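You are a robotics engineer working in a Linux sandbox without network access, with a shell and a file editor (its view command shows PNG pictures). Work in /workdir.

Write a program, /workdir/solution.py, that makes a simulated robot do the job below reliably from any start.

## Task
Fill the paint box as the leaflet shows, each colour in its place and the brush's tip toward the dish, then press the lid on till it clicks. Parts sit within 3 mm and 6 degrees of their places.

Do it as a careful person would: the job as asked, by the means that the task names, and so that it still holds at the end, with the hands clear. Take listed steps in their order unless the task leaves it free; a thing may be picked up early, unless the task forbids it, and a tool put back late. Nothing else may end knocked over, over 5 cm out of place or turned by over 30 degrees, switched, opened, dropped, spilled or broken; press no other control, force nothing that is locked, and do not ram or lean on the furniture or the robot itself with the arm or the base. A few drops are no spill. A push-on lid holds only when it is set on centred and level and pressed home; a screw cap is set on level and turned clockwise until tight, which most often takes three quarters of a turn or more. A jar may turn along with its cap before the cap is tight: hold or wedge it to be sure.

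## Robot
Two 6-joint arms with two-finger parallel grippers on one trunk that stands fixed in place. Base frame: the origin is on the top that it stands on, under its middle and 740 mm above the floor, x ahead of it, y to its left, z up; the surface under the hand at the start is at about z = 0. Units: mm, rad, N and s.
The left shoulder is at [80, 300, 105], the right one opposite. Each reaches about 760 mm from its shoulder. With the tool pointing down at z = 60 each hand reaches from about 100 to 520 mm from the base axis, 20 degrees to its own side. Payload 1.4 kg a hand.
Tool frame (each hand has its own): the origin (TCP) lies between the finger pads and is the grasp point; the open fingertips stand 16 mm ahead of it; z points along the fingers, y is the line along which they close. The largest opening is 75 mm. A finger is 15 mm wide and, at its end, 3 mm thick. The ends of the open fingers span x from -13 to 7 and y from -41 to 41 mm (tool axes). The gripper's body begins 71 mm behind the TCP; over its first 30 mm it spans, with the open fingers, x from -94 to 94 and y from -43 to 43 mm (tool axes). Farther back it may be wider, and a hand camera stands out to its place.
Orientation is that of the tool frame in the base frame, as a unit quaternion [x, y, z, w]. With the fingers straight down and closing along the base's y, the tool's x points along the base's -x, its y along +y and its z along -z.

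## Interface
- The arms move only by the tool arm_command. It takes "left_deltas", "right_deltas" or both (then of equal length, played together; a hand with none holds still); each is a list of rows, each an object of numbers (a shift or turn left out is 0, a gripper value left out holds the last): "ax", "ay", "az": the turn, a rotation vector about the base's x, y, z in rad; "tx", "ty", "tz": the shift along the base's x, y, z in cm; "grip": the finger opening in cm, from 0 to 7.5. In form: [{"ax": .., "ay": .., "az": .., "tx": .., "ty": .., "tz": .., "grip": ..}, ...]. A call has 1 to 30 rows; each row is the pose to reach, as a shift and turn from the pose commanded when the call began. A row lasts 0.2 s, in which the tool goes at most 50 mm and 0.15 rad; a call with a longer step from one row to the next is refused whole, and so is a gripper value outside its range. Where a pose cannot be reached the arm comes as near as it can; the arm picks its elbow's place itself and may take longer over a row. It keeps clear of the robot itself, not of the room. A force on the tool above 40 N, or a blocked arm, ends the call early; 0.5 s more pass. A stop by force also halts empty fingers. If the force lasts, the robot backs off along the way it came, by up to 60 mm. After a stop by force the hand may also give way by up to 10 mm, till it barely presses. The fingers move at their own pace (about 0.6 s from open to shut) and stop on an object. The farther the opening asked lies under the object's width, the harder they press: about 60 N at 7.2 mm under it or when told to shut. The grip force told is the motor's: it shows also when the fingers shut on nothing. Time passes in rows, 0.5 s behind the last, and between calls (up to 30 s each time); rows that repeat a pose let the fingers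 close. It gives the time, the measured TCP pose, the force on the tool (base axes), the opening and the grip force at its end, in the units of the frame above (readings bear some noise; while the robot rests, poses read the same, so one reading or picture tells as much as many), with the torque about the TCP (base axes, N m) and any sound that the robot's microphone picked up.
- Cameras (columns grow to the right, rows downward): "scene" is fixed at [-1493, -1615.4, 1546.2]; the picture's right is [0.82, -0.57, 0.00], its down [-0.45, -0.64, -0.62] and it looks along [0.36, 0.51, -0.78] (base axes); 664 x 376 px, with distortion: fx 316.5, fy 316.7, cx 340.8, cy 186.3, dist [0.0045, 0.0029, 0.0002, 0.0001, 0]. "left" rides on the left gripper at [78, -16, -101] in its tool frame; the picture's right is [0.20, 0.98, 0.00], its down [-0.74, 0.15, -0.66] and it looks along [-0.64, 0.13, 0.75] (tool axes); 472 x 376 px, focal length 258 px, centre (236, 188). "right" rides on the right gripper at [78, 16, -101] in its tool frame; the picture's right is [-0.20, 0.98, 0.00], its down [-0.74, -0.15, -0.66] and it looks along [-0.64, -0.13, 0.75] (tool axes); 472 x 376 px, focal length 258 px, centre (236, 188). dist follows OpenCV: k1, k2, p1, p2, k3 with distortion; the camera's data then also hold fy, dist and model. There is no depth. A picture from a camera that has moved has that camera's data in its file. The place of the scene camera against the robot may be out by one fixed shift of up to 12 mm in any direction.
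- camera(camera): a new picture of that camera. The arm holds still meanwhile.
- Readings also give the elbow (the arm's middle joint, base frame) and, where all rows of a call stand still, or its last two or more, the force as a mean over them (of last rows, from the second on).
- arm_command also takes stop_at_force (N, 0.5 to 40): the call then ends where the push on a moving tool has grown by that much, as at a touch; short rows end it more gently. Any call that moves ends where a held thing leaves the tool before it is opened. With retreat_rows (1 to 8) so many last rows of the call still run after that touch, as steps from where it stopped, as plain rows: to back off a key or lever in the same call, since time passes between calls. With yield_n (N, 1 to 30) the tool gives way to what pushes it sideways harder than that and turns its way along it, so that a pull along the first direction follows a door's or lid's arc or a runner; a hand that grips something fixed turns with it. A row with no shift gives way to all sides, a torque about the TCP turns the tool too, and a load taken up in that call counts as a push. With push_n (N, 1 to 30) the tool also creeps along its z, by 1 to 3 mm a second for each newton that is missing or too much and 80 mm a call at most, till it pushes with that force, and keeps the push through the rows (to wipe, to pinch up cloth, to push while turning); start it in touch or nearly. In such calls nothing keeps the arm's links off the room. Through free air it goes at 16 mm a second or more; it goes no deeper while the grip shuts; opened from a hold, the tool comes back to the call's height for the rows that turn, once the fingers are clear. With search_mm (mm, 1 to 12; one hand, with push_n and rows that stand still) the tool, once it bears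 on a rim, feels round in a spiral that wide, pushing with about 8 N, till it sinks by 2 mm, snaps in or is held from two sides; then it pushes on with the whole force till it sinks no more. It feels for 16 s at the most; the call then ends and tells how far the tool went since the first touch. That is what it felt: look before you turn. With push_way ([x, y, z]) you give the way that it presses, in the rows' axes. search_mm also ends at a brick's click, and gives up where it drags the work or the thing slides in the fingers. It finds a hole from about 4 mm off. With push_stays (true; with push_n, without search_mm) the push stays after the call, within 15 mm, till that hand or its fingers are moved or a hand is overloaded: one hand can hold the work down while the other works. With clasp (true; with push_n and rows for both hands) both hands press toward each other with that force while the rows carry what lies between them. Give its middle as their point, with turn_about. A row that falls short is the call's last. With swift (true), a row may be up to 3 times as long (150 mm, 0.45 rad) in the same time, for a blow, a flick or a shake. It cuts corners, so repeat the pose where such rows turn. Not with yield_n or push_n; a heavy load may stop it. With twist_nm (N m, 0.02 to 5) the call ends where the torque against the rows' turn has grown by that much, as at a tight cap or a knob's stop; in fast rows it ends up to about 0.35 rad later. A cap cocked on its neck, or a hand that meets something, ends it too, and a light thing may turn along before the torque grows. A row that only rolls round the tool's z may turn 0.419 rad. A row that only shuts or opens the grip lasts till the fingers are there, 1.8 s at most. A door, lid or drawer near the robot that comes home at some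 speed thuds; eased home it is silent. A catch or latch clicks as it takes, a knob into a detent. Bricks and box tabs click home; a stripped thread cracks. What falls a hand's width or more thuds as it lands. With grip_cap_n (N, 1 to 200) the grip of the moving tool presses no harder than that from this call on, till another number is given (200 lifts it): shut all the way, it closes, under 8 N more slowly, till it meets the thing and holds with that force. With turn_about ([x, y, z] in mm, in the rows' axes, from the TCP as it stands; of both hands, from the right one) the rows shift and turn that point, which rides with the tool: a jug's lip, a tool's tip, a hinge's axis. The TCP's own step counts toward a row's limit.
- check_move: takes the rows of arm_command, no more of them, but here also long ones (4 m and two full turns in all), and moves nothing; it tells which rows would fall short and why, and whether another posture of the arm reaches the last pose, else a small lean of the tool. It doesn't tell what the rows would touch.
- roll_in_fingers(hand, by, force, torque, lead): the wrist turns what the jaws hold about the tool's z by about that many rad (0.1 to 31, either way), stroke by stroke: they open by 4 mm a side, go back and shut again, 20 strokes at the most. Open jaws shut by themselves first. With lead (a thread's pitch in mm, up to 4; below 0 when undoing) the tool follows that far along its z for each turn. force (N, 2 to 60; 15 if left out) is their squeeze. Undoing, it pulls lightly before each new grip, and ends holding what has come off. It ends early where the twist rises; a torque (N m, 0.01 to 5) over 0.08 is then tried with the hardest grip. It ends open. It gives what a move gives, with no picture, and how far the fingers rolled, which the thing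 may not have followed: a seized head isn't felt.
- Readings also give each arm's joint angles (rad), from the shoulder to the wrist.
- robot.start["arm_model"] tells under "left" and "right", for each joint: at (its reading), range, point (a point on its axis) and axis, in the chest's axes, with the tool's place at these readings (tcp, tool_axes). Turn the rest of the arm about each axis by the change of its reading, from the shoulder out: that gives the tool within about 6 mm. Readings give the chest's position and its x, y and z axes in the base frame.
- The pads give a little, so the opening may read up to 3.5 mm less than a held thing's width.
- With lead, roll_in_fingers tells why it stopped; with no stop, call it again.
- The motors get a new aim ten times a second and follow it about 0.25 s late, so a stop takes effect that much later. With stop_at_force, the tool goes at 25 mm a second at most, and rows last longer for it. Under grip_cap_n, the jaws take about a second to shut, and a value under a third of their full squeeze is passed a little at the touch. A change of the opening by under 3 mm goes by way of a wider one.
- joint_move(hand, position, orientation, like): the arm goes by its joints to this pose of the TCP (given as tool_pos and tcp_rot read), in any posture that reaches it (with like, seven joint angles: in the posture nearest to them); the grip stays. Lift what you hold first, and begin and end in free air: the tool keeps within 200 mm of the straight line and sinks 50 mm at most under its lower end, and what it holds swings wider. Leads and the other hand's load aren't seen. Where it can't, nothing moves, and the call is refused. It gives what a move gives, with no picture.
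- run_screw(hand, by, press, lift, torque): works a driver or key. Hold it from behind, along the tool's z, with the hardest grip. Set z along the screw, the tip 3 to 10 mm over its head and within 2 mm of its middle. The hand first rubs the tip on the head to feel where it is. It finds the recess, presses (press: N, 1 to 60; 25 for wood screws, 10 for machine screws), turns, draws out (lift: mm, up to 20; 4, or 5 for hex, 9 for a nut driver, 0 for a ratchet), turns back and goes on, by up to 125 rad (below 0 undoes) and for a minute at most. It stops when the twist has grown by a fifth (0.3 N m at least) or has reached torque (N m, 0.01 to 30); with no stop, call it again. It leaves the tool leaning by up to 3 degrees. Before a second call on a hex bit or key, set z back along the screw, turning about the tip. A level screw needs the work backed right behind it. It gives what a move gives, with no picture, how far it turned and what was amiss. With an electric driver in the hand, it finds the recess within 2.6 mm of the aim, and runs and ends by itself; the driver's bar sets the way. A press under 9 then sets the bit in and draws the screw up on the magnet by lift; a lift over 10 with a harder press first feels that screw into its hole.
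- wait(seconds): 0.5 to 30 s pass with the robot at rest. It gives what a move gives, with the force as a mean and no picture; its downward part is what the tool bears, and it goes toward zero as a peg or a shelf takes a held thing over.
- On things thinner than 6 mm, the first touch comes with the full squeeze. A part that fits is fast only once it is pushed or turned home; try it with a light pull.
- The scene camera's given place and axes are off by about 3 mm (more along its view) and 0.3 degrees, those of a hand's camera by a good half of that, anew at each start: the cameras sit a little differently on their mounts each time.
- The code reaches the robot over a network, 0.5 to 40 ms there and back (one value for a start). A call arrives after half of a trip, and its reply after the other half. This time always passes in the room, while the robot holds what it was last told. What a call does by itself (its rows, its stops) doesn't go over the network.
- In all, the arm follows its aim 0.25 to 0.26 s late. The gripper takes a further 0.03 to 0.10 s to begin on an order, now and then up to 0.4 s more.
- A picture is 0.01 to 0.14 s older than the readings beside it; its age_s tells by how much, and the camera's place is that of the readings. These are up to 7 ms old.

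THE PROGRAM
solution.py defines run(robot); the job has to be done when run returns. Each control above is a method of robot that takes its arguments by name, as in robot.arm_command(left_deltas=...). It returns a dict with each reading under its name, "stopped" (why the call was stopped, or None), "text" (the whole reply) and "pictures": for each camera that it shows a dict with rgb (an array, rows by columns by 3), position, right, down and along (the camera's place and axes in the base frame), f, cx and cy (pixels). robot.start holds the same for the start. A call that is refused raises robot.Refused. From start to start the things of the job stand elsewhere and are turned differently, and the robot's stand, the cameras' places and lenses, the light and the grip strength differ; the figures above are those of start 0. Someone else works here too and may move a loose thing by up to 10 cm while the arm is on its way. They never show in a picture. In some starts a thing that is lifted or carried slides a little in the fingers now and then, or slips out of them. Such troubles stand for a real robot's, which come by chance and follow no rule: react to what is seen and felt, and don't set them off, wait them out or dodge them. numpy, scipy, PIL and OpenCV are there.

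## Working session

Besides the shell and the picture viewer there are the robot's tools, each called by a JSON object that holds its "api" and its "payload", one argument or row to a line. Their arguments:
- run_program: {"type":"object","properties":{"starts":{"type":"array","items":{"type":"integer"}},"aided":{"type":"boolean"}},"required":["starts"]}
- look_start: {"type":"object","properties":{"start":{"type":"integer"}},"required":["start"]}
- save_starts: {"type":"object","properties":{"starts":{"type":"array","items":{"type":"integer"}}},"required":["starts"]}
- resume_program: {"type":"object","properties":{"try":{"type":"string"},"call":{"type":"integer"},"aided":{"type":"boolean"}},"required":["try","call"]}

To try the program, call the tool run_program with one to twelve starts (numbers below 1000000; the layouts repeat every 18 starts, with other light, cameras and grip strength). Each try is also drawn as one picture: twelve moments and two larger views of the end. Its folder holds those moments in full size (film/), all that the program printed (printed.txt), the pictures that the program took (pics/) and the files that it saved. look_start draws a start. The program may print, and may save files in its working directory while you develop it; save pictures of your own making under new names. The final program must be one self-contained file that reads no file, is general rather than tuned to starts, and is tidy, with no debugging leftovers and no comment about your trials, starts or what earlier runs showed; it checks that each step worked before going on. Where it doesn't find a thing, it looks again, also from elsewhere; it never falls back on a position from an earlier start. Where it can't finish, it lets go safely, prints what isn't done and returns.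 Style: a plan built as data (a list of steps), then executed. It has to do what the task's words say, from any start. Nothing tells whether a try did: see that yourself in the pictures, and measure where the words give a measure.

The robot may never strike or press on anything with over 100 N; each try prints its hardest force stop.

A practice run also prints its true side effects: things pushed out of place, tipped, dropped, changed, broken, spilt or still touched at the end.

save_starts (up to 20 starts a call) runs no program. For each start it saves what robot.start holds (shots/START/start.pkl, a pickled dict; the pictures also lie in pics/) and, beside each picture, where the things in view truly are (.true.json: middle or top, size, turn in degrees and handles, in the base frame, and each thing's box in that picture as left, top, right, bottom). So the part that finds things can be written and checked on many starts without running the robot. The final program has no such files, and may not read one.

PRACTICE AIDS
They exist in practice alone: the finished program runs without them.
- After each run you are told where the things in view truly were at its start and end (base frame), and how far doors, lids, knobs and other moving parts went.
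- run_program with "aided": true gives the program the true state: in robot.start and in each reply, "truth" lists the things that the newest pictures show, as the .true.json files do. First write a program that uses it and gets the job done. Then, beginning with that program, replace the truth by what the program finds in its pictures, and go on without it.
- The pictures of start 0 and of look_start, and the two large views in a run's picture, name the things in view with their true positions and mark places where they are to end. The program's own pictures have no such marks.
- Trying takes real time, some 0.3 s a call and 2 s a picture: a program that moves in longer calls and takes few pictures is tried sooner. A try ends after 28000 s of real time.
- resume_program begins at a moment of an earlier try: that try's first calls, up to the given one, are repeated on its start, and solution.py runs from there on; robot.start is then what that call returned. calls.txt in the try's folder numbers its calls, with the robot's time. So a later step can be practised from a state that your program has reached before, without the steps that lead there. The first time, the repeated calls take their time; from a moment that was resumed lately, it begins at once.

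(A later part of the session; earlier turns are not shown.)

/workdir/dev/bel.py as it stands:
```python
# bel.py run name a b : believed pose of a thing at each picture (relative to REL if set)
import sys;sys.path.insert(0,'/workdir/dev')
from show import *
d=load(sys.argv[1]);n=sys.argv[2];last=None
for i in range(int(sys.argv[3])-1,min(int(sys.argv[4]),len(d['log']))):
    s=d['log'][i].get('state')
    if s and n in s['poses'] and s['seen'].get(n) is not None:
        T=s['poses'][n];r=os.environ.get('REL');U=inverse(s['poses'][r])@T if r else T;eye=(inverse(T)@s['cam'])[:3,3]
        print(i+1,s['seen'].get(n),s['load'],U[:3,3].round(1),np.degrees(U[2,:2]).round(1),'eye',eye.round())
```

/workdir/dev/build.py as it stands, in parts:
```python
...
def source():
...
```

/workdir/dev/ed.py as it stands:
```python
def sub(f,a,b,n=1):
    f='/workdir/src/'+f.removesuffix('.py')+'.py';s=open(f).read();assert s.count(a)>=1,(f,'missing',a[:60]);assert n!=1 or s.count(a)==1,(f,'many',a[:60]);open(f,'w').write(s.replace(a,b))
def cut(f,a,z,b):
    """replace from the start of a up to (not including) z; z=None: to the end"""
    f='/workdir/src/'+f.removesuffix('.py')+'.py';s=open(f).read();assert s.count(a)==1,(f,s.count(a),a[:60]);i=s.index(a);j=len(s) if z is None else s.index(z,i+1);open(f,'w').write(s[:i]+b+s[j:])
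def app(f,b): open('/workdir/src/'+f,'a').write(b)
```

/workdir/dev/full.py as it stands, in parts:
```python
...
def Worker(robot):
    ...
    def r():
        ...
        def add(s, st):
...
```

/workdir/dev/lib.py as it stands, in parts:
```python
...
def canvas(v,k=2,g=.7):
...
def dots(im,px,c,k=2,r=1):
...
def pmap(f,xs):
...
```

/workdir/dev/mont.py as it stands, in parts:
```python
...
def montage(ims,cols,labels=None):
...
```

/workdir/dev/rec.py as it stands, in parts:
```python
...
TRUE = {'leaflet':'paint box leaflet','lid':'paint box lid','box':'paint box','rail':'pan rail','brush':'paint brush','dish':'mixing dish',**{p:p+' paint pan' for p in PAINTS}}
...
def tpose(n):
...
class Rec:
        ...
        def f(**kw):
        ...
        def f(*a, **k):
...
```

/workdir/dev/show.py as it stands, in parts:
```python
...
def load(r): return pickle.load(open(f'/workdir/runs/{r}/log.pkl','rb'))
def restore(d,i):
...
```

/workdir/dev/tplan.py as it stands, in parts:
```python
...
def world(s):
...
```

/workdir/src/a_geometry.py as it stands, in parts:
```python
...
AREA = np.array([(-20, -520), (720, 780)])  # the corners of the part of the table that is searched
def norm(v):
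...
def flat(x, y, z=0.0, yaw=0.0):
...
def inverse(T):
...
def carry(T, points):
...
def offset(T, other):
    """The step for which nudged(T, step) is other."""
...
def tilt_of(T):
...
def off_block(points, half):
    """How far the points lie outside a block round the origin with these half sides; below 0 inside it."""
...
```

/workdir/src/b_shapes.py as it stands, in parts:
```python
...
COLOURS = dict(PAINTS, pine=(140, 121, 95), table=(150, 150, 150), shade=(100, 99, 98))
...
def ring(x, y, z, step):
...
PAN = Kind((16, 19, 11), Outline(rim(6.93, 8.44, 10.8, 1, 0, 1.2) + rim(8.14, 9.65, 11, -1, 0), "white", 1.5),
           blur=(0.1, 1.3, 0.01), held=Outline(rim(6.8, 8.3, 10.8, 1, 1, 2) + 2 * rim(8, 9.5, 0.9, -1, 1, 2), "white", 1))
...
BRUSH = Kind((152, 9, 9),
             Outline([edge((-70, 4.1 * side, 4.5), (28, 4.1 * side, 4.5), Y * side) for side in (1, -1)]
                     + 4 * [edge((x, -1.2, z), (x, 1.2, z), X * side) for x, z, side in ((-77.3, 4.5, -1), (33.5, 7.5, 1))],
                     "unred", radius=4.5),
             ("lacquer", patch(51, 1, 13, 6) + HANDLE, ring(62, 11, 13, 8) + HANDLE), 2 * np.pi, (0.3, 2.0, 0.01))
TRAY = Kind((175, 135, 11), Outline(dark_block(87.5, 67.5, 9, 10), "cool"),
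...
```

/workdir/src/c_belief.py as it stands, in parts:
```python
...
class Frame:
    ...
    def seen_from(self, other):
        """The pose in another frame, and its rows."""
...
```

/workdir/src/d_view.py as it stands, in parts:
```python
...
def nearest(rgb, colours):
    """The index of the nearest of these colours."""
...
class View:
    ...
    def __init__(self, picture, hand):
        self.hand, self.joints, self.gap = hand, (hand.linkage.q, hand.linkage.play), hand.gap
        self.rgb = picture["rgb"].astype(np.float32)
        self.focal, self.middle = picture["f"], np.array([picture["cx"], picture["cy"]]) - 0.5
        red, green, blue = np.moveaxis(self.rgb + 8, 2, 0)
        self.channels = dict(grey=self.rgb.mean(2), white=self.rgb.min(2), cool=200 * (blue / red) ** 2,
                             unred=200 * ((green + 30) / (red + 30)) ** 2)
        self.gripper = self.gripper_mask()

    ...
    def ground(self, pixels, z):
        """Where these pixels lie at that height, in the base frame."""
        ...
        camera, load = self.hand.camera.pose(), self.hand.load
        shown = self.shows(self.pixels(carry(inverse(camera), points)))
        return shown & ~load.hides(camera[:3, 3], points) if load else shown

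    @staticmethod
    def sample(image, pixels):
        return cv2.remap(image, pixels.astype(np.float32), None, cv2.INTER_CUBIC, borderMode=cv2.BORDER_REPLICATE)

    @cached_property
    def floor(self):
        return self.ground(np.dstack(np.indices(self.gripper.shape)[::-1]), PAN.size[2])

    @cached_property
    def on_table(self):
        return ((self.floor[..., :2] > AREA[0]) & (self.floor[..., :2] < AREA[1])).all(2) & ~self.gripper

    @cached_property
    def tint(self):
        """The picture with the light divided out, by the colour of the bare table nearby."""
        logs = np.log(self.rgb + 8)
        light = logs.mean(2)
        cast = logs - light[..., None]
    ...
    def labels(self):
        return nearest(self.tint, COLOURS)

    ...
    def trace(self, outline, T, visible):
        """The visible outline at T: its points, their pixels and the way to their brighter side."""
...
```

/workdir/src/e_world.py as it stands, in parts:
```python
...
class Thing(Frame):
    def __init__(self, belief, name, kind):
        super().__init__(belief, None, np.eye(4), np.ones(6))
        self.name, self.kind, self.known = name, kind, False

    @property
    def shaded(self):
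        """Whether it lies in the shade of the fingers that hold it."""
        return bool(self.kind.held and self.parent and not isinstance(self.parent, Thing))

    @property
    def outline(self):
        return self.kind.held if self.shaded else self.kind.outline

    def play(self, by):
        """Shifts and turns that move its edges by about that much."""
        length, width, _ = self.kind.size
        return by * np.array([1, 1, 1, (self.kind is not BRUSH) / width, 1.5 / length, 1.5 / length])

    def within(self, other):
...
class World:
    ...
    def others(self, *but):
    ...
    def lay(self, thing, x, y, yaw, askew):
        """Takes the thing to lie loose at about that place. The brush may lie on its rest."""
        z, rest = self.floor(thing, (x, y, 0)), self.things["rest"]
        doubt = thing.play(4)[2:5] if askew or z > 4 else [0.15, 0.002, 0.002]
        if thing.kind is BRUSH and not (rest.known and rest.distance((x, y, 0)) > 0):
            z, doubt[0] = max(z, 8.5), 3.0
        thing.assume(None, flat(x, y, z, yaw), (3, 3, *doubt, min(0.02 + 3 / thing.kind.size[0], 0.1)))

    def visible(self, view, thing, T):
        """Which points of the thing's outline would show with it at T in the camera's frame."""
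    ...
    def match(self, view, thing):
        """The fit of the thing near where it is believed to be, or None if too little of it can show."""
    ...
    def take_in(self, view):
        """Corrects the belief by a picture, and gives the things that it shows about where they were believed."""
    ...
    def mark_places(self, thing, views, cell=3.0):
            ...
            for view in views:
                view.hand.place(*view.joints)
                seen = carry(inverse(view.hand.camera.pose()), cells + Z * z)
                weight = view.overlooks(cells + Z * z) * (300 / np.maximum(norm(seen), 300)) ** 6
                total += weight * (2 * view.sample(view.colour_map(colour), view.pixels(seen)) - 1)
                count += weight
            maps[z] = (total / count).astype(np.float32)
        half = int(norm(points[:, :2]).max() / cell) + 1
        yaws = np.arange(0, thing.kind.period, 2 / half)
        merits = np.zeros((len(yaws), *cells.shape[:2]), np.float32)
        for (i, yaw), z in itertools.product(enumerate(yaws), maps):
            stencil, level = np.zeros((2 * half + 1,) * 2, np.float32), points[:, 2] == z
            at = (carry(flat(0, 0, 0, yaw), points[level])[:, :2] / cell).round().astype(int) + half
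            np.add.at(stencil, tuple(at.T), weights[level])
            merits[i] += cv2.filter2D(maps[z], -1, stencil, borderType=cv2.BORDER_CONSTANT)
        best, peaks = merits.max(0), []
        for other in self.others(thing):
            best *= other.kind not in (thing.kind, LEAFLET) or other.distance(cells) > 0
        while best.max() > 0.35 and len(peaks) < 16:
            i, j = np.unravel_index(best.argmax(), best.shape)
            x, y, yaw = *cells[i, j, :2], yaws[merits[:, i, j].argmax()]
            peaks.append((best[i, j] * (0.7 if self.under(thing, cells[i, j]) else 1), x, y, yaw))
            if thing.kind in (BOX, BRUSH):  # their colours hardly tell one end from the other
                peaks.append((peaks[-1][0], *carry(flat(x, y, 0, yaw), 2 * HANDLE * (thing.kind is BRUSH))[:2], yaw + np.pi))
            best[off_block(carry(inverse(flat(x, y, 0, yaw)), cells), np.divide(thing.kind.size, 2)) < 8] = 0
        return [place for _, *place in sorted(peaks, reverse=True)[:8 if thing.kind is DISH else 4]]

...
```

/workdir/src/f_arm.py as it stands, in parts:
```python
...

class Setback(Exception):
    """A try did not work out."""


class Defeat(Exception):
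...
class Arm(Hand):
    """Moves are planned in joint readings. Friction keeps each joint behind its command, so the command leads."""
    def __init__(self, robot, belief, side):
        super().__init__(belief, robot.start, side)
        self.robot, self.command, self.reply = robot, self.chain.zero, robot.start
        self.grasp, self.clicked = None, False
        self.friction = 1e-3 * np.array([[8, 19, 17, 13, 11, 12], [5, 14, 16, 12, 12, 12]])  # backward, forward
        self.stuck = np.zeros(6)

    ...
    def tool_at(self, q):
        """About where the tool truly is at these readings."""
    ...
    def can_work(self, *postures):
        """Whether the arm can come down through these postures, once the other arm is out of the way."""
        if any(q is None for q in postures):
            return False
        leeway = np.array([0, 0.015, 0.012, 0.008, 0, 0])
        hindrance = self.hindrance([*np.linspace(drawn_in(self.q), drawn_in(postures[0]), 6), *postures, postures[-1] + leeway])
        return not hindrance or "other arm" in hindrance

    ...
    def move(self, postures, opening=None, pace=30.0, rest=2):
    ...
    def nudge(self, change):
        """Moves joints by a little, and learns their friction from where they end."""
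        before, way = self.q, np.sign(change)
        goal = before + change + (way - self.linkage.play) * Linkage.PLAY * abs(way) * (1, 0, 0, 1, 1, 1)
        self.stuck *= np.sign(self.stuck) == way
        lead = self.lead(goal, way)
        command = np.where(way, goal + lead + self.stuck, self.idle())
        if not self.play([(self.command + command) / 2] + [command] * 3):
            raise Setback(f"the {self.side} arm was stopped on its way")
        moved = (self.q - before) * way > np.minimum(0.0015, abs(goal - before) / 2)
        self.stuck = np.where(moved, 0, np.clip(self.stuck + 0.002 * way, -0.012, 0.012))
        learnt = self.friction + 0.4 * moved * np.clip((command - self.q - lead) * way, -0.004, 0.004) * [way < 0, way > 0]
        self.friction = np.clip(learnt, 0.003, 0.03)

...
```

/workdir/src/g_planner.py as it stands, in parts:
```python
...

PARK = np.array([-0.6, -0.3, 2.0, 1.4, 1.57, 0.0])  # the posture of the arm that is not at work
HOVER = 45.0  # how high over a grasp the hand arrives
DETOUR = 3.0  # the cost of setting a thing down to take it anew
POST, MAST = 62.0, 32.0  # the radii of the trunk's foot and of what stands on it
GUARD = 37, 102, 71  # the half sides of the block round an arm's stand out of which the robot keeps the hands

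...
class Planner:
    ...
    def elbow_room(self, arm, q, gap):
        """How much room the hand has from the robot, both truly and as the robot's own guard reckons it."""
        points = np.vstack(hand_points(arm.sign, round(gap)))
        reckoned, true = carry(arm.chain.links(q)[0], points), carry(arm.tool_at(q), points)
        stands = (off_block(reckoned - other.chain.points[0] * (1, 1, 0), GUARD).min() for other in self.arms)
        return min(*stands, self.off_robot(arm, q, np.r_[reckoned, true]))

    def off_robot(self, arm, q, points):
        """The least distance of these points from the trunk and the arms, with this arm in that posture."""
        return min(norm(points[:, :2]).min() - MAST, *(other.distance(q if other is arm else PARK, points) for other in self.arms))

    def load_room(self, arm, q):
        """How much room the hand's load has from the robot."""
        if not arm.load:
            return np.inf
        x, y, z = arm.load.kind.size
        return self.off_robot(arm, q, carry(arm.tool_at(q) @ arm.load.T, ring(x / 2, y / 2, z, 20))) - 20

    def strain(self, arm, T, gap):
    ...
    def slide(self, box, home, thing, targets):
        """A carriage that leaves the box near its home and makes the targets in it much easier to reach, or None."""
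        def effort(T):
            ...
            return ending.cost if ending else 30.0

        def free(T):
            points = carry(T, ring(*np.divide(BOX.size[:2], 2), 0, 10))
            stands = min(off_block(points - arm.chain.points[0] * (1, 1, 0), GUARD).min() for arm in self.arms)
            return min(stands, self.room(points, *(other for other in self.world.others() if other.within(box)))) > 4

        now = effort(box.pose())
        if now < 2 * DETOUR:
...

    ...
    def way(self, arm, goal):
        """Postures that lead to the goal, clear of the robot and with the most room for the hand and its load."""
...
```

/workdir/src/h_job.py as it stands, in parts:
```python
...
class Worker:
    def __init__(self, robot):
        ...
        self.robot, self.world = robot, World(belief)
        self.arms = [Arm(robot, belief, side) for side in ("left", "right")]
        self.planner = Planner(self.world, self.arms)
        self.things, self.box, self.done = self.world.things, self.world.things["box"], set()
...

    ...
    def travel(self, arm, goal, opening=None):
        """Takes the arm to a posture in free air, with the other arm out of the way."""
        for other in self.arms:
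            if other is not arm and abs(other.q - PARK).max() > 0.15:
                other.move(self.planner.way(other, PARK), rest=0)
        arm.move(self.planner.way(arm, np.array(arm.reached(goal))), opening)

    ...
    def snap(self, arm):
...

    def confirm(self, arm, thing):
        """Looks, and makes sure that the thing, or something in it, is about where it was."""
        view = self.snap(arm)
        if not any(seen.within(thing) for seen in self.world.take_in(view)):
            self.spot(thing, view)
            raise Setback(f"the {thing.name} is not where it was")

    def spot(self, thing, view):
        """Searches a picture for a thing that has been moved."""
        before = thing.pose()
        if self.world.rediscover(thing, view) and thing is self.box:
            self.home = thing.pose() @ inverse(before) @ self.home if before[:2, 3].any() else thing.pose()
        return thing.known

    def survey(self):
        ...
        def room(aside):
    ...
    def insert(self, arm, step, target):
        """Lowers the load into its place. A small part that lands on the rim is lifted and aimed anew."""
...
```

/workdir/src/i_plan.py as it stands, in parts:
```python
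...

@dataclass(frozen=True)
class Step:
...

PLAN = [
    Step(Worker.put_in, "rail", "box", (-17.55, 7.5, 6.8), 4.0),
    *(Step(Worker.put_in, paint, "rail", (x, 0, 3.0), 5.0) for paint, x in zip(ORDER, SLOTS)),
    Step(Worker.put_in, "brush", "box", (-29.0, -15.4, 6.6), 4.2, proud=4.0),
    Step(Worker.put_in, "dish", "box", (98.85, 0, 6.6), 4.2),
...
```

```bash
cd /workdir && python3 dev/calls.py 024_start43 1238 1275 lid box | cut -c1-190; python3 dev/drag.py 024_start43; grep -a "^1200" runs/024_start43/notes.txt | cut -c1-300; grep -a "^542" runs/024_start38/notes.txt | cut -c1-300;  python3 dev/calls.py 024_start38 535 576 | cut -c1-100 | head -20; python3 dev/calls.py 024_start43 1188 1206
```

```text
1238 snap 0 ([461.0, 119.0, 10.0], -91.0, [0.0, 21.0], 0) ([187.0, 159.0, 5.0], -169.0, [0.0, 11.0], 0)
1239 grip 3 [461.6, 116.7, 24.5] [-0.3, 0.6, 1.6] 55.8 ([461.0, 119.0, 10.0], -91.0, [0.0, 21.0], 0) ([187.0, 159.0, 5.0], -169.0, [0.0, 11.0], 0)
1240 move 12 [461.3, 117.5, 68.7] [-4.9, 3.1, -2.0] 55.8 ([461.0, 119.0, 54.0], -91.0, [44.0, 64.0], 0) ([187.0, 159.0, 5.0], -169.0, [0.0, 11.0], 0)
1244 move 30 [189.4, 204.5, 91.7] [0.9, -0.3, 0.0] 55.8 ([190.0, 204.0, 78.0], 11.0, [66.0, 90.0], 1) ([187.0, 159.0, 5.0], -169.0, [0.0, 11.0], 0)
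1245 move 3 [177.2, 210.9, 78.1] [2.8, -2.0, 3.3] 55.8 ([177.0, 211.0, 65.0], 11.0, [54.0, 75.0], 1) ([187.0, 159.0, 5.0], -169.0, [0.0, 11.0], 0)
1246 snap 0 ([177.0, 211.0, 65.0], 11.0, [54.0, 75.0], 1) ([187.0, 159.0, 5.0], -169.0, [0.0, 11.0], 0)
1247 move 5 [180.0, 206.1, 57.8] [1.0, -1.0, 2.6] 55.8 ([180.0, 205.0, 46.0], 13.0, [12.0, 79.0], 11) ([187.0, 159.0, 5.0], -169.0, [0.0, 11.0], 0)
1248 snap 0 ([180.0, 205.0, 46.0], 13.0, [12.0, 79.0], 11) ([187.0, 159.0, 5.0], -169.0, [0.0, 11.0], 0)
1249 move 9 [184.7, 161.3, 55.5] [0.4, 1.7, -1.0] 55.8 ([186.0, 163.0, 43.0], 12.0, [26.0, 59.0], 3) ([189.0, 149.0, 5.0], -173.0, [0.0, 11.0], 0)
1250 move 6 [183.2, 161.7, 45.3] [-1.0, 2.4, 5.4] 55.8 ([185.0, 164.0, 32.0], 12.0, [19.0, 46.0], 2) ([189.0, 148.0, 5.0], -174.0, [0.0, 11.0], 0)
1251 nudge 4 [183.6, 161.6, 43.8] [-3.0, 2.5, 6.8] 55.8 ([186.0, 164.0, 31.0], 12.0, [19.0, 43.0], 2) ([189.0, 148.0, 5.0], -174.0, [0.0, 11.0], 0)
1252 nudge 4 [183.9, 161.5, 43.7] [-1.3, 2.6, 6.5] 55.8 ([186.0, 164.0, 31.0], 12.0, [19.0, 43.0], 2) ([189.0, 147.0, 5.0], -174.0, [0.0, 11.0], 0)
1253 nudge 4 [183.9, 161.1, 43.6] [-2.6, 3.1, 8.3] 55.8 ([186.0, 164.0, 31.0], 12.0, [19.0, 42.0], 2) ([189.0, 147.0, 5.0], -174.0, [0.0, 11.0], 0)
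1254 nudge 4 [184.1, 161.2, 43.5] [-2.1, 2.7, 8.3] 55.8 ([186.0, 163.0, 31.0], 12.0, [20.0, 42.0], 2) ([189.0, 147.0, 5.0], -174.0, [0.0, 11.0], 0)
1255 nudge 4 [184.5, 161.0, 43.8] [-1.6, 1.2, 7.0] 55.8 ([186.0, 163.0, 31.0], 12.0, [20.0, 42.0], 2) ([189.0, 147.0, 5.0], -174.0, [0.0, 11.0], 0)
1256 nudge 4 [184.3, 160.6, 43.8] [-1.1, 1.9, 7.6] 55.8 ([186.0, 163.0, 31.0], 12.0, [20.0, 42.0], 2) ([190.0, 147.0, 5.0], -174.0, [0.0, 11.0], 0)
1257 nudge 4 [184.7, 160.8, 43.7] [-2.7, 3.0, 8.1] 55.8 ([186.0, 163.0, 31.0], 12.0, [20.0, 42.0], 2) ([190.0, 147.0, 5.0], -174.0, [0.0, 11.0], 0)
1258 nudge 4 [184.8, 160.3, 43.6] [-3.0, 3.5, 8.0] 55.8 ([187.0, 163.0, 31.0], 12.0, [20.0, 42.0], 2) ([190.0, 147.0, 5.0], -174.0, [0.0, 11.0], 0)
1259 nudge 4 [184.9, 160.2, 43.7] [-2.6, 2.4, 8.1] 55.8 ([187.0, 163.0, 31.0], 12.0, [20.0, 42.0], 2) ([190.0, 147.0, 5.0], -174.0, [0.0, 11.0], 0)
1260 nudge 4 [185.0, 160.0, 43.7] [-2.8, 2.5, 7.7] 55.8 ([187.0, 163.0, 31.0], 12.0, [20.0, 42.0], 2) ([190.0, 147.0, 5.0], -174.0, [0.0, 11.0], 0)
1261 nudge 4 [185.5, 160.4, 43.7] [-2.8, 2.8, 8.3] 55.8 ([187.0, 162.0, 31.0], 12.0, [20.0, 42.0], 2) ([190.0, 147.0, 5.0], -174.0, [0.0, 11.0], 0)
1262 nudge 4 [185.7, 160.3, 43.7] [-3.9, 2.5, 9.3] 55.8 ([187.0, 162.0, 31.0], 12.0, [19.0, 42.0], 2) ([190.0, 147.0, 5.0], -174.0, [0.0, 11.0], 0)
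1263 nudge 4 [185.3, 159.2, 43.2] [-3.6, 4.0, 16.1] 55.8 ([187.0, 162.0, 31.0], 12.0, [19.0, 43.0], 3) ([190.0, 146.0, 5.0], -174.0, [0.0, 11.0], 0)
1264 nudge 4 [186.2, 158.9, 43.9] [-3.3, 3.4, 16.1] 55.8 ([188.0, 161.0, 32.0], 12.0, [19.0, 44.0], 4) ([190.0, 146.0, 5.0], -174.0, [0.0, 11.0], 0)
1265 nudge 4 [186.1, 158.3, 44.0] [-3.3, 3.9, 17.8] 55.8 ([188.0, 161.0, 32.0], 12.0, [19.0, 45.0], 5) ([190.0, 146.0, 5.0], -174.0, [0.0, 11.0], 0)
1266 nudge 4 [186.8, 157.7, 44.7] [-2.2, 4.2, 17.2] 55.8 ([188.0, 161.0, 32.0], 12.0, [19.0, 45.0], 6) ([190.0, 146.0, 5.0], -175.0, [0.0, 11.0], 0)
1267 nudge 4 [187.0, 157.0, 44.7] [-4.0, 4.2, 19.5] 55.8 ([188.0, 160.0, 33.0], 12.0, [19.0, 46.0], 7) ([190.0, 146.0, 5.0], -175.0, [0.0, 11.0], 0)
1268 nudge 4 [186.9, 156.6, 45.0] [-1.4, 3.6, 16.3] 55.8 ([188.0, 160.0, 33.0], 12.0, [19.0, 47.0], 7) ([190.0, 146.0, 5.0], -175.0, [0.0, 11.0], 0)
1269 nudge 4 [187.3, 156.4, 45.3] [0.0, 2.4, 18.0] 55.8 ([188.0, 159.0, 33.0], 12.0, [19.0, 47.0], 8) ([191.0, 146.0, 5.0], -175.0, [0.0, 11.0], 0)
1270 nudge 4 [187.6, 156.0, 45.6] [-1.2, 1.3, 14.5] 55.8 ([188.0, 159.0, 33.0], 12.0, [19.0, 48.0], 9) ([191.0, 145.0, 5.0], -175.0, [0.0, 11.0], 0)
1271 nudge 4 [187.7, 155.9, 45.9] [-1.1, 2.3, 15.2] 55.8 ([188.0, 159.0, 34.0], 12.0, [19.0, 49.0], 10) ([191.0, 145.0, 5.0], -175.0, [0.0, 11.0], 0)
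1272 nudge 4 [187.7, 155.6, 46.4] [-1.2, 3.3, 16.4] 55.8 ([188.0, 159.0, 34.0], 12.0, [19.0, 50.0], 11) ([191.0, 145.0, 5.0], -175.0, [0.0, 11.0], 0)
1273 nudge 4 [188.2, 155.6, 46.8] [-1.7, 1.7, 16.6] 55.8 ([188.0, 159.0, 35.0], 12.0, [19.0, 51.0], 12) ([191.0, 145.0, 5.0], -175.0, [0.0, 11.0], 0)
1274 nudge 4 [188.9, 157.1, 47.5] [-1.7, 1.0, 16.1] 55.8 ([189.0, 161.0, 36.0], 11.0, [19.0, 52.0], 13) ([191.0, 145.0, 5.0], -175.0, [0.0, 11.0], 0)
1275 snap 0 ([189.0, 161.0, 36.0], 11.0, [19.0, 52.0], 13) ([191.0, 145.0, 5.0], -175.0, [0.0, 11.0], 0)
024_start43 882:brown:lower<insert6[-2,1,-1] 922:black:lower<insert6[-2,1,0] 1072:dish:move<glide<make_reachable14[6,-29,11] 1249:lid:move<approach<insert9[2,-10,-4] 1313:lid:move<approach<insert8[1,-9,-4] 1353:lid:nudge<trim<line_up4[-1,-5,-2]
1200 REPLY None ['right hand out of reach, approached as far as the arm can: row 27 (row 27: the arm would meet the other arm; short by 17.0 mm and 0.017 rad)']
542 REPLY None ["right hand out of reach, approached as far as the arm can: row 1 (row 1: the arm would meet the robot's body; short by 3.0 mm and 0.0 rad)"]
535 nudge 4 [187.3, 177.5, 40.3] [-1.3, -2.3, -0.9] 18.3
536 nudge 4 [187.3, 177.6, 40.5] [-0.1, -1.6, -0.9] 18.3
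537 nudge 4 [187.8, 177.7, 40.7] [-0.5, -1.3, -0.3] 18.3
538 nudge 4 [188.2, 181.5, 41.5] [0.5, 1.6, -0.2] 18.3
539 snap 0
540 lower 6 [187.8, 180.5, 35.3] [-1.1, -4.3, 0.9] 18.3
541 lower 3 [187.8, 180.6, 35.3] [0.0, -4.5, 0.9] 18.3
542 lower 3 [187.8, 180.7, 35.3] [-0.7, -4.5, 2.1] 18.3
543 hold_here 0 [190.7, 391.4, 150.2] [-0.8, 0.2, 0.0] 29.1
544 snap 0
545 lower 6 [188.2, 181.1, 37.4] [0.0, 2.1, -0.8] 18.3
546 nudge 4 [185.9, 177.7, 40.5] [-0.6, 2.0, -0.4] 18.3
547 nudge 4 [186.5, 180.4, 40.4] [-0.2, 1.5, -0.4] 18.3
548 nudge 4 [185.6, 179.7, 40.0] [0.5, 3.1, 0.1] 18.3
549 nudge 4 [186.9, 177.6, 40.0] [0.1, 1.5, 0.3] 18.3
550 nudge 4 [186.2, 180.2, 40.1] [0.7, 1.1, 0.2] 18.3
551 nudge 4 [186.6, 178.4, 40.1] [0.4, 0.3, -1.0] 18.3
552 nudge 4 [185.3, 178.4, 39.8] [0.2, 1.1, 0.5] 18.3
553 nudge 4 [187.1, 178.2, 40.5] [-0.9, 0.3, -0.3] 18.3
554 nudge 4 [186.1, 178.2, 40.2] [0.1, 0.2, -0.6] 18.3
1188 grip 3 [82.6, 149.9, 39.3] [0.3, 2.4, -0.2] 47.0
1189 move 11 [84.5, 148.3, 71.7] [-0.6, -0.6, -1.4] 47.0
1190 snap 0
1200 move 29 [96.2, 137.6, 96.6] [-0.7, -4.8, -2.0] 47.0
1201 hold_here 0 [191.7, 392.8, 148.9] [0.8, 0.4, -0.7] 69.9
1202 recover 3 [192.6, 391.8, 148.7] [0.6, 1.6, 0.9] 69.9
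1203 recover 3 [96.4, 137.4, 97.6] [-0.4, 1.2, 0.8] 47.0
1206 move 30 [203.9, -388.6, 148.0] [0.9, -0.8, 1.7] 47.0
```

```bash
cd /workdir && python3 dev/bel.py 024_start43 lid 1238 1304; FULL=1 K=2 python3 dev/show.py 024_start43 1246 1248 | cut -c1-200
```

```text
1238 True None [457.9 113.6  -0.6] [-0.2  0.3] eye [ 77.  14. 127.]
1246 True lid [174.7 207.9  55.7] [0.3 0.5] eye [ 78.  16. 126.]
1248 True lid [175.8 202.4  36.5] [11.3  1. ] eye [ 99.  16. 108.]
1275 False lid [181.8 159.3  26.2] [ 11.4 -15.3] eye [ 99.  16. 108.]
1288 False lid [173.1 169.9  27.3] [ 18.2 -24.2] eye [ 99.  16. 108.]
1301 False lid [172.3 169.5  28. ] [ 19.2 -25.3] eye [ 99.  16. 108.]
1303 False lid [169.5 175.   29.5] [ 22.  -29.9] eye [ 99.  16. 108.]
```

View /tmp/a.png

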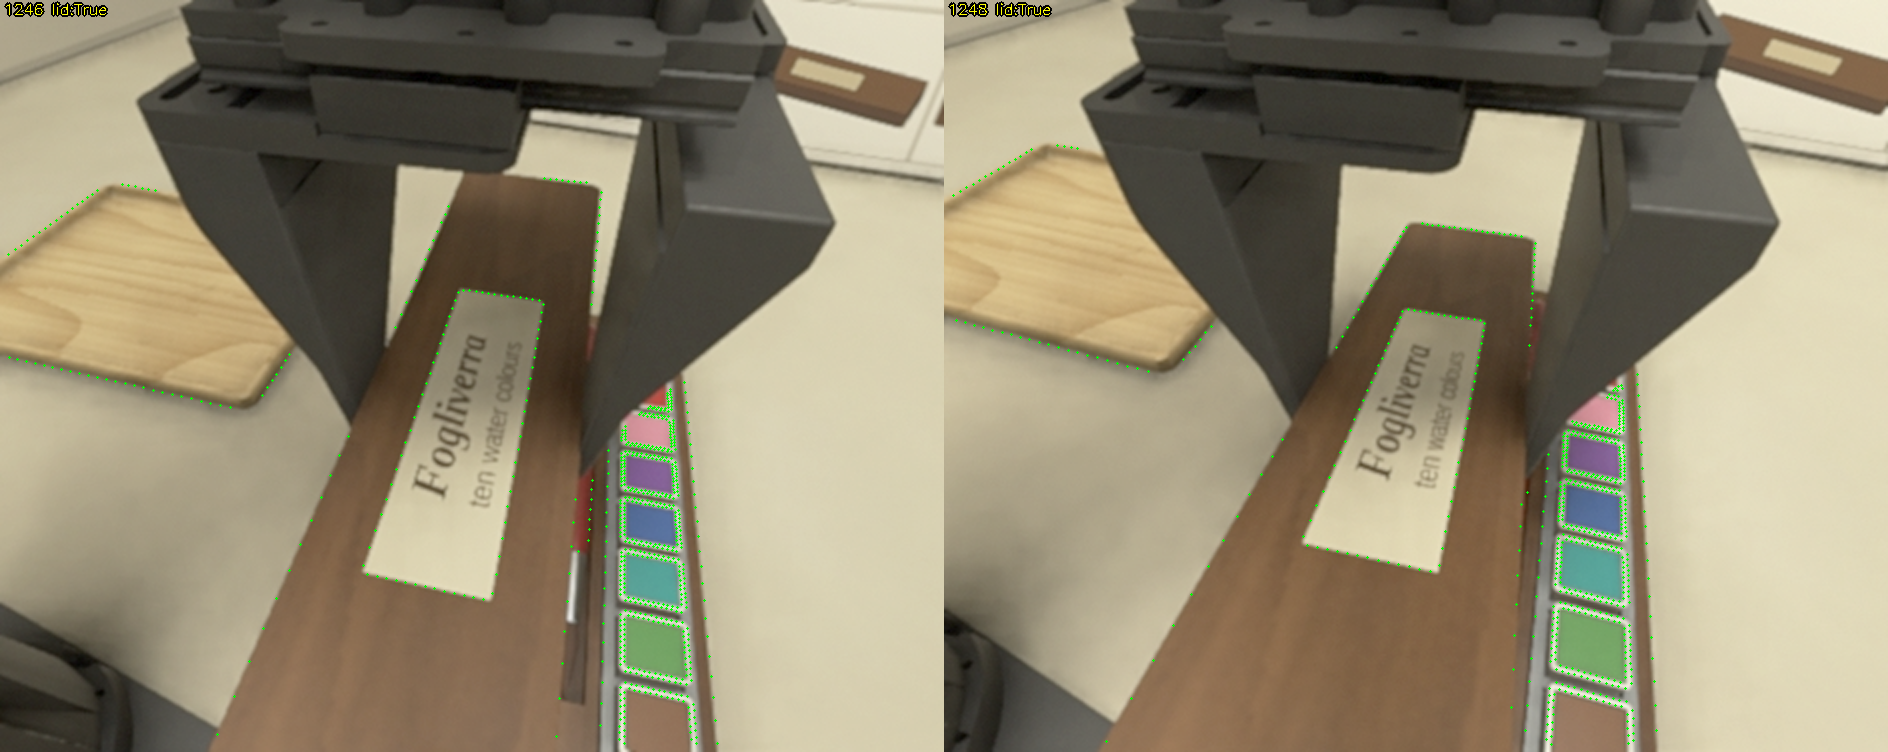

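```bash
cd /workdir && cat > dev/stats.py <<'EOF'
# stats.py runs : bearing in nudges, loads unseen or tilted at the approach pictures
import sys;sys.path.insert(0,'/workdir/dev')
from show import *
def one(r):
    try: d=load(r)
    except Exception: return
    F=[];U=[];n=0;Tl=[]
    for i,e in enumerate(d['log']):
        if e['who'].startswith('nudge'):
            k='right' if 'right_deltas' in e['kw'] else 'left';f=e['o'][k+'_wrist_force'];F.append((f[2],norm(np.array(f))))
        s=e.get('state')
        if s and s['load'] and 'approach' in e['who']:
            n+=1
            if not s['seen'].get(s['load']): U.append(f"{i+1}{s['load'][:3]}"+'-?'[s['seen'].get(s['load']) is False])
            t={t['name']:t for t in e['o'].get('truth') or []}.get(TRUE[s['load']]);T=s['poses'][s['load']]
            if t and (abs(t['tilt']-np.degrees(tilt_of(T)))>4 and s['load']!='brush' or abs(t['centre'][2]-carry(T,Z*dict(rail=4,lid=10.3,brush=4.5,dish=6).get(s['load'],5.5))[2])>3): Tl.append((i+1,s['load'],t['tilt'],round(np.degrees(tilt_of(T))),round(t['foot_top_z'][0]-T[2,3])))
    F=np.array(F);print(r,len(F),np.percentile(F[:,0],[50,99,100]).round(),np.percentile(F[:,1],[50,99,100]).round(),n,'none',sum('-' in u for u in U),*[u for u in U if '?' in u],Tl[:3],flush=True)
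pmap(one,sys.argv[1:])
EOF
python3 dev/stats.py $(ls runs | grep -E '^(023|024)')
```

```text
023_start11 231 [0. 2. 2.] [1. 4. 5.] 28 none 0 []
023_start10 275 [0. 2. 3.] [1. 3. 4.] 30 none 0 []
023_start3 81 [0. 5. 5.] [1. 5. 5.] 12 none 0 []
023_start4 439 [0. 2. 2.] [1. 4. 5.] 30 none 0 []
023_start5 300 [0. 6. 6.] [1. 6. 6.] 34 none 0 [(693, 'brush', 1, 1, -4), (746, 'brush', 1, 1, -4), (748, 'brush', 1, 1, -3)]
023_start6 186 [0. 4. 4.] [2. 5. 6.] 22 none 0 []
023_start8 228 [0. 2. 2.] [2. 6. 7.] 30 none 0 []
023_start9 249 [0. 2. 2.] [1. 5. 6.] 34 none 0 [(77, 'rail', 0, 1, -3)]
024_start3 191 [0. 2. 4.] [1. 4. 4.] 28 none 0 [(726, 'brush', 0, 0, -4), (728, 'brush', 1, 1, -4)]
024_start38 365 [0. 2. 2.] [1. 5. 7.] 32 none 2 [(789, 'brown', 1, 1, 3)]
024_start43 643 [ 0. 18. 20.] [ 2. 18. 20.] 38 none 4 1374lid? 1376lid? [(418, 'purple', 1, 0, 4), (420, 'purple', 1, 1, 4), (1015, 'brush', 2, 0, -5)]
024_start50 417 [0. 3. 3.] [1. 4. 4.] 32 none 0 []
024_start6 338 [0. 7. 9.] [1. 7. 9.] 30 none 0 [(857, 'brush', 0, 0, -4), (859, 'brush', 0, 0, -4)]
```

```bash
cd /workdir && cat > /tmp/t.py <<'EOF'
import sys;sys.path.insert(0,'/workdir/dev')
from show import *
def one(r):
    try: d=load(r)
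    except Exception: return
    out=[]
    for i,e in enumerate(d['log']):
        s=e.get('state')
        if s and s['load']=='rail' and ('line_up' in e['who'] or 'look<insert' in e['who']):
            B=s['poses']['box'];U=inverse(B)@s['poses']['rail'];tr={t['name']:t for t in e['o']['truth']}
            V=inverse(tpose(tr['paint box']))@tpose(tr['pan rail']) if 'paint box' in tr and 'pan rail' in tr else np.eye(4)*np.nan
            out.append((i+1,e['who'],f"{U[0,3]+17.55:.1f}/{V[0,3]+17.55:.1f} p{np.degrees(U[2,0]):.1f}",round((inverse(B)@s['cam'])[0,3])))
        if s and s['need']==['rail'] and 'inspect' in e['who'] and out:
            tr={t['name']:t for t in e['o']['truth']};V=inverse(tpose(tr['paint box']))@tpose(tr['pan rail'])
            print(r[4:],out[-1][0],'eye',out[-1][3],'aim',out[-2][2],'down',out[-1][2],f"end {V[0,3]+17.55:.1f}",tr['pan rail']['foot_top_z'][1],flush=True);out=[]
pmap(one,sys.argv[1:])
EOF
python3 /tmp/t.py $(ls runs | grep -E '^(023|024)')
```

```text
start11 112 eye 59 aim -1.0/-1.2 p0.3 down 0.5/0.1 p0.8 end 0.1 14.0
start10 92 eye -90 aim 0.9/1.7 p0.6 down 0.6/0.7 p-0.5 end 0.7 18.0
start10 145 eye -92 aim 0.3/0.6 p-0.8 down -1.2/-0.3 p-1.2 end -0.3 14.0
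start3 90 eye 58 aim -0.6/-0.1 p0.2 down 0.7/-0.2 p0.9 end -0.2 14.0
start4 98 eye -94 aim 0.7/1.6 p0.3 down -0.6/-0.4 p0.9 end -0.4 14.0
start5 88 eye -93 aim 0.6/1.6 p-0.4 down 0.5/1.6 p-0.4 end 1.6 18.0
start5 153 eye -94 aim -0.3/0.6 p-0.5 down -1.6/-0.4 p-0.9 end -0.4 14.0
start6 91 eye -97 aim 0.4/1.6 p0.2 down -1.0/0.6 p0.7 end 0.6 14.0
start8 97 eye -94 aim 0.5/1.8 p0.1 down -0.2/1.8 p-0.4 end 1.8 18.0
start8 142 eye -96 aim 0.1/0.8 p-0.0 down -1.2/-0.2 p-0.5 end -0.2 14.0
start9 100 eye -94 aim 1.2/3.8 p-0.1 down 1.1/3.8 p-0.7 end 3.8 18.0
start9 166 eye -93 aim 0.6/1.6 p-0.9 down 0.2/1.6 p0.5 end 1.6 18.0
start9 222 eye -94 aim 0.3/0.8 p-0.9 down -1.9/-0.6 p-1.4 end 0.2 14.0
start3 99 eye 56 aim -0.9/-1.1 p0.1 down 0.6/0.8 p1.1 end 0.8 14.0
start38 108 eye -95 aim 0.8/3.2 p-0.7 down 0.5/2.2 p0.3 end 2.2 18.0
start38 161 eye -89 aim 0.7/1.2 p-0.8 down -1.0/-0.7 p-1.4 end -0.7 14.0
start50 98 eye -92 aim 0.2/1.7 p0.5 down -0.2/1.7 p-0.6 end 1.7 18.0
start50 157 eye -91 aim -0.3/-0.3 p-0.8 down -1.4/-1.3 p-1.3 end -0.3 14.0
start43 106 eye 56 aim -1.6/-2.1 p1.0 down 1.8/-0.1 p0.9 end -0.1 14.0
start6 101 eye -96 aim 0.6/1.6 p-0.1 down 0.4/1.6 p-0.7 end 1.6 18.0
start6 139 eye -94 aim 0.1/0.6 p-0.5 down -1.0/-0.4 p-1.1 end -0.4 14.0
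```

```bash
cd /workdir && cat > /tmp/t.py <<'EOF'
import sys;sys.path.insert(0,'/workdir/dev')
from show import *
ims=[]
for r,i in (('024_start38',106),('023_start9',98),('024_start6',99)):
    _,s,W,v=restore(load(r),i);k=4;im=canvas(v,k,.55)
    for n,c in (('box',(0,255,0)),('rail',(0,0,255))):
        t=W.things[n];T=t.seen_from(v.hand.camera)[0];dots(im,v.trace(t.outline,T,W.visible(v,t,T))[1],c,k,1)
    ims.append(im[::-1,::-1][70*k:376*k,150*k:300*k])
cv2.imwrite('/tmp/a.png',montage(ims,3,['']*3))
EOF
python3 /tmp/t.py
```

```text
(no output)
```

View /tmp/a.png

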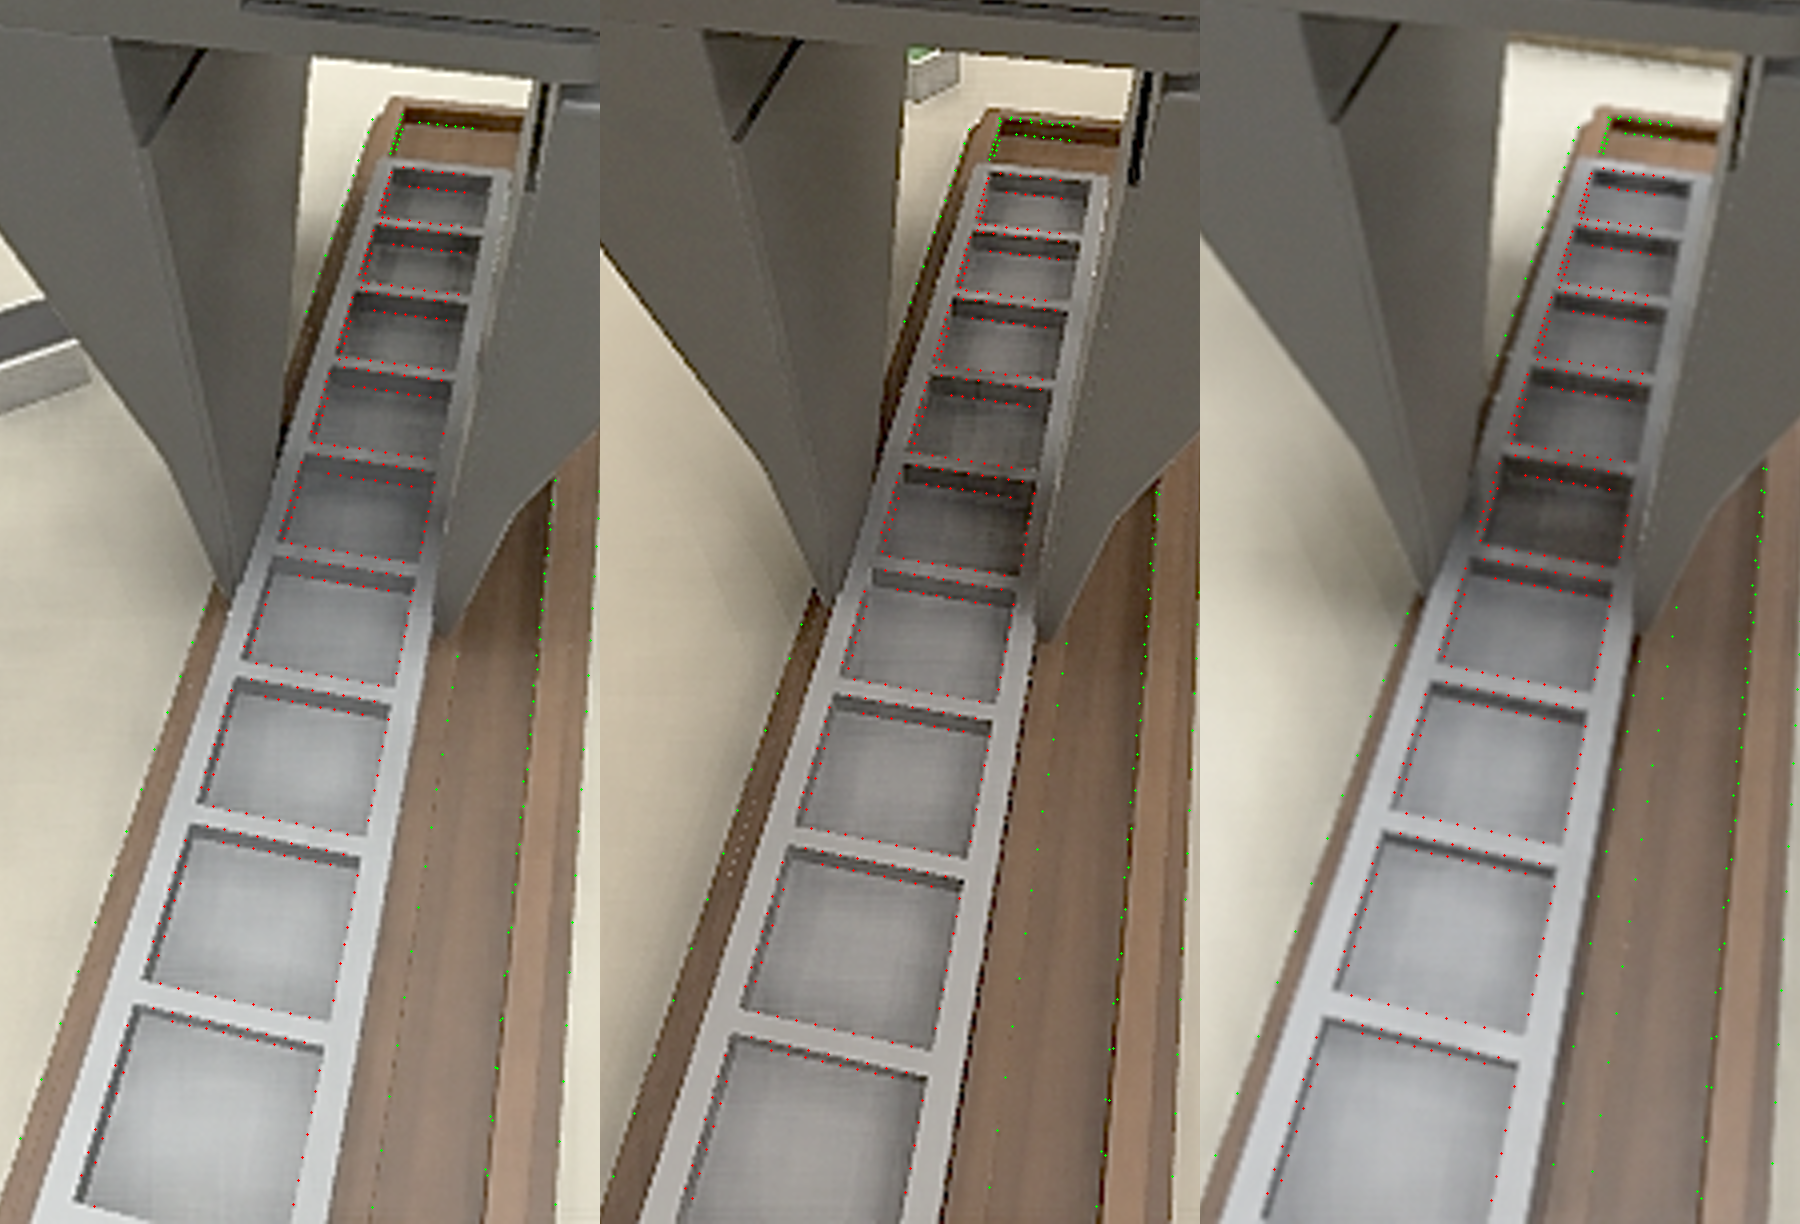

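```bash
cd /workdir && cat > /tmp/e.py <<'EOF'
import sys;sys.path.insert(0,'/workdir/dev')
from ed import *
# stands
cut('g_planner','        stands = (off_block(reckoned','    def off_robot','''        return min(self.off_stands(reckoned), self.off_robot(arm, q, np.r_[reckoned, true]))

    def off_stands(self, points):
        return min(off_block(points - arm.chain.points[0] * (1, 1, 0), GUARD).min() for arm in self.arms)

''')
sub('g_planner','''        return self.off_robot(arm, q, carry(arm.tool_at(q) @ arm.load.T, ring(x / 2, y / 2, z, 20))) - 20
''','''        points = carry(arm.tool_at(q) @ arm.load.T, np.r_[ring(x / 2, y / 2, 0, 10), ring(x / 2, y / 2, z, 20)])
        return min(self.off_stands(points) - 5, self.off_robot(arm, q, points) - 20)
''')
cut('g_planner','            stands = min(off_block(points - arm','        now = effort','''            content = [other for other in self.world.others() if other.within(box)]
            return min(self.off_stands(points), self.room(points, *content)) > 4

''')
sub('g_planner',"the half sides of the block round an arm's stand out of which the robot keeps the hands","the half sides of the block round an arm's stand that hands and loads must keep out of")
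# other arm
sub('g_planner','PARK = np.array([-0.6, -0.3, 2.0, 1.4, 1.57, 0.0])  # the posture of the arm that is not at work\n','')
sub('f_arm','\n\n\nclass Setback','\nPARK = np.array([-0.6, -0.3, 2.0, 1.4, 1.57, 0.0])  # the posture of the arm that is not at work\n\n\nclass Setback')
sub('f_arm','self.grasp, self.clicked = None, False','self.other, self.grasp, self.clicked = None, None, False')
sub('f_arm','''    @property
    def bearing''','''    @property
    def parked(self):
        return abs(self.q - PARK).max() < 0.15

    @property
    def bearing''')
sub('f_arm','or "other arm" in hindrance','or "other arm" in hindrance and not self.other.parked')
cut('h_job','        for other in self.arms:\n            if other is not arm and','        arm.move(self.planner.way(arm, np','''        if not arm.other.parked:
            arm.other.move(self.planner.way(arm.other, PARK), rest=0)
''')
sub('h_job','''        self.arms = [Arm(robot, belief, side) for side in ("left", "right")]
''','''        self.arms = left, right = Arm(robot, belief, "left"), Arm(robot, belief, "right")
        left.other, right.other = right, left
''')
# pressing while trimming
sub('f_arm','''        moved = (self.q - before)''','''        if self.bearing > 11:
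            raise Setback(f"the {self.side} hand came down on something")
        moved = (self.q - before)''')
# slid load
cut('h_job','    def confirm(self','    def spot','''    def confirm(self, arm, thing):
        """Looks, and makes sure that the thing, or something in it, is about where it was, and so is the load."""
        view, load = self.snap(arm), arm.load
        held = load and load.T
        seen = self.world.take_in(view)
        if not any(other.within(thing) for other in seen):
            self.spot(thing, view)
            raise Setback(f"the {thing.name} is not where it was")
        if load and load not in seen and self.world.match(view, load):
            arm.grasp = replace(arm.grasp, exact=False)
        if load and (not arm.grasp.exact or abs(offset(held, load.T)[4]) * load.kind.size[0] > 12):
            raise Setback(f"the {load.name} has slid in the fingers")

''')
sub('i_plan','(-29.0, -15.4, 6.6)','(-28.6, -15.4, 6.6)')
sub('i_plan','@dataclass(frozen=True)','@dataclass(frozen=True, eq=False)')
sub('i_plan','PLAN = [\n','PLAN = [\n    Step(Worker.review, "box"),\n')
sub('b_shapes','(-70, 4.1 * side, 4.5), (28, 4.1 * side, 4.5)','(-70, 4.22 * side, 4.5), (28, 4.22 * side, 4.5)')
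sub('b_shapes','(0.3, 2.0, 0.01)','(0.3, 3.0, 0.01)')
sub('e_world','max(z, 8.5), 3.0','max(z, 8.8), 1.5')
# memory
cut('d_view','        red, green, blue = np.moveaxis(self.rgb + 8','        self.gripper =','''        red, green, blue = np.moveaxis(self.rgb + 8, 2, 0)
        self.channels = dict(grey=self.rgb.mean(2), white=self.rgb.min(2), cool=200 * (blue / red) ** 2,
                             unred=200 * ((green + 30) / (red + 30)) ** 2)
''')
cut('d_view','    @cached_property\n    def floor','    @cached_property\n    def tint','''    @cached_property
    def on_table(self):
        places = self.ground(np.dstack(np.indices(self.gripper.shape)[::-1]), PAN.size[2])[..., :2]
        return ((places > AREA[0]) & (places < AREA[1])).all(2) & ~self.gripper

''')
sub('d_view','        return nearest(self.tint, COLOURS)','        return np.vstack([nearest(band, COLOURS) for band in np.array_split(self.tint, 16)]).astype(np.uint8)')
cut('e_world','        yaws = np.arange(0, thing.kind.period, 2 / half)','        for other in self.others(thing):\n            best *=','''        best, yaws, peaks = np.zeros(cells.shape[:2]), np.zeros(cells.shape[:2]), []
        for yaw in np.arange(0, thing.kind.period, 2 / half):
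            at, merits = (carry(flat(0, 0, 0, yaw), points)[:, :2] / cell).round().astype(int) + half, 0
            for z in maps:
                stencil = np.zeros((2 * half + 1,) * 2, np.float32)
                np.add.at(stencil, tuple(at.T), weights * (points[:, 2] == z))
                merits += cv2.filter2D(maps[z], -1, stencil, borderType=cv2.BORDER_CONSTANT)
            best, yaws = np.maximum(best, merits), np.where(merits > best, yaw, yaws)
''')
sub('e_world','yaws[merits[:, i, j].argmax()]','yaws[i, j]')
EOF
python3 /tmp/e.py; cat dev/dry.py | head -60; python3 dev/build.py dev/rec.py dev/full.py
```

```text
# dry run with a kinematic fake robot and blind trust in the belief; random setbacks with P=...
import sys;sys.path.insert(0,'/workdir/dev')
from tplan import *
import lib,random
P=float(os.environ.get('P',0));pic=d['start']['pictures']
class Fake:
    class Refused(Exception): pass
    start=d['start']
    def __init__(s): s.n=0
    def camera(s,camera): return dict(pictures=pic,text='')
    def joint_move(s,**k): pass
    def check_move(s,**k): return dict(text='every row is in reach')
    def arm_command(s,**k):
        s.n+=1;(key,rows),=k.items();a=s.w.arms[key[0]=='r'];o=a.chain.reach(a.command)[0];q=a.command;gap=a.gap
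        for r in rows:
            T=pose(o[:3,3]+10*np.array([r['tx'],r['ty'],r['tz']]),rot([r['ax'],r['ay'],r['az']])@o[:3,:3]);n=a.chain.solve(T,q,-.1);q=q if n is None else n
            if 'grip' in r: gap=r['grip']*10+5*(sys._getframe(3).f_code.co_name=='seize' and sys._getframe(2).f_code.co_name=='grip' and r['grip']*10<gap)
        q=q-np.clip(q-a.q,a.lead(q,-np.ones(6)),a.lead(q,np.ones(6)));T=a.chain.reach(q)[0];stop=None
        if a.load and random.random()<P/5: gap=0;stop='slip'
        return {a.side+'_joint angles':np.insert(q,2,0),a.side+'_tool_pos':T[:3,3],a.side+'_tcp_rot':Rotation.from_matrix(T[:3,:3]).as_quat(),a.side+'_finger_gap':gap,a.side+'_wrist_force':[0,0,0],'stopped':stop,'text':'heard: snap' if sys._getframe(2).f_code.co_name=='press' else ''}
def dry(s):
    random.seed(s);F=Fake();src=world(s);t0=time.time()
    def make(robot):
        w=F.w=Worker(robot);W=w.world
        W.sight_fingers=W.calibrate=lambda v:None;W.take_in=lambda v:[t for t in W.others() if random.random()>P]
        def disc(t,*a,**k):
            if not src.things[t.name].known: return False
            t.assume(None,src.things[t.name].T,np.ones(6)*.01);t.known=True;return True
        W.discover=disc;return w
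    lib.Worker=make;lib.run(F);lib.Worker=Worker;print(s,F.n,'calls',round(time.time()-t0),'s',flush=True)
pmap(dry,[int(a) for a in sys.argv[1:]])
2000 lines
```

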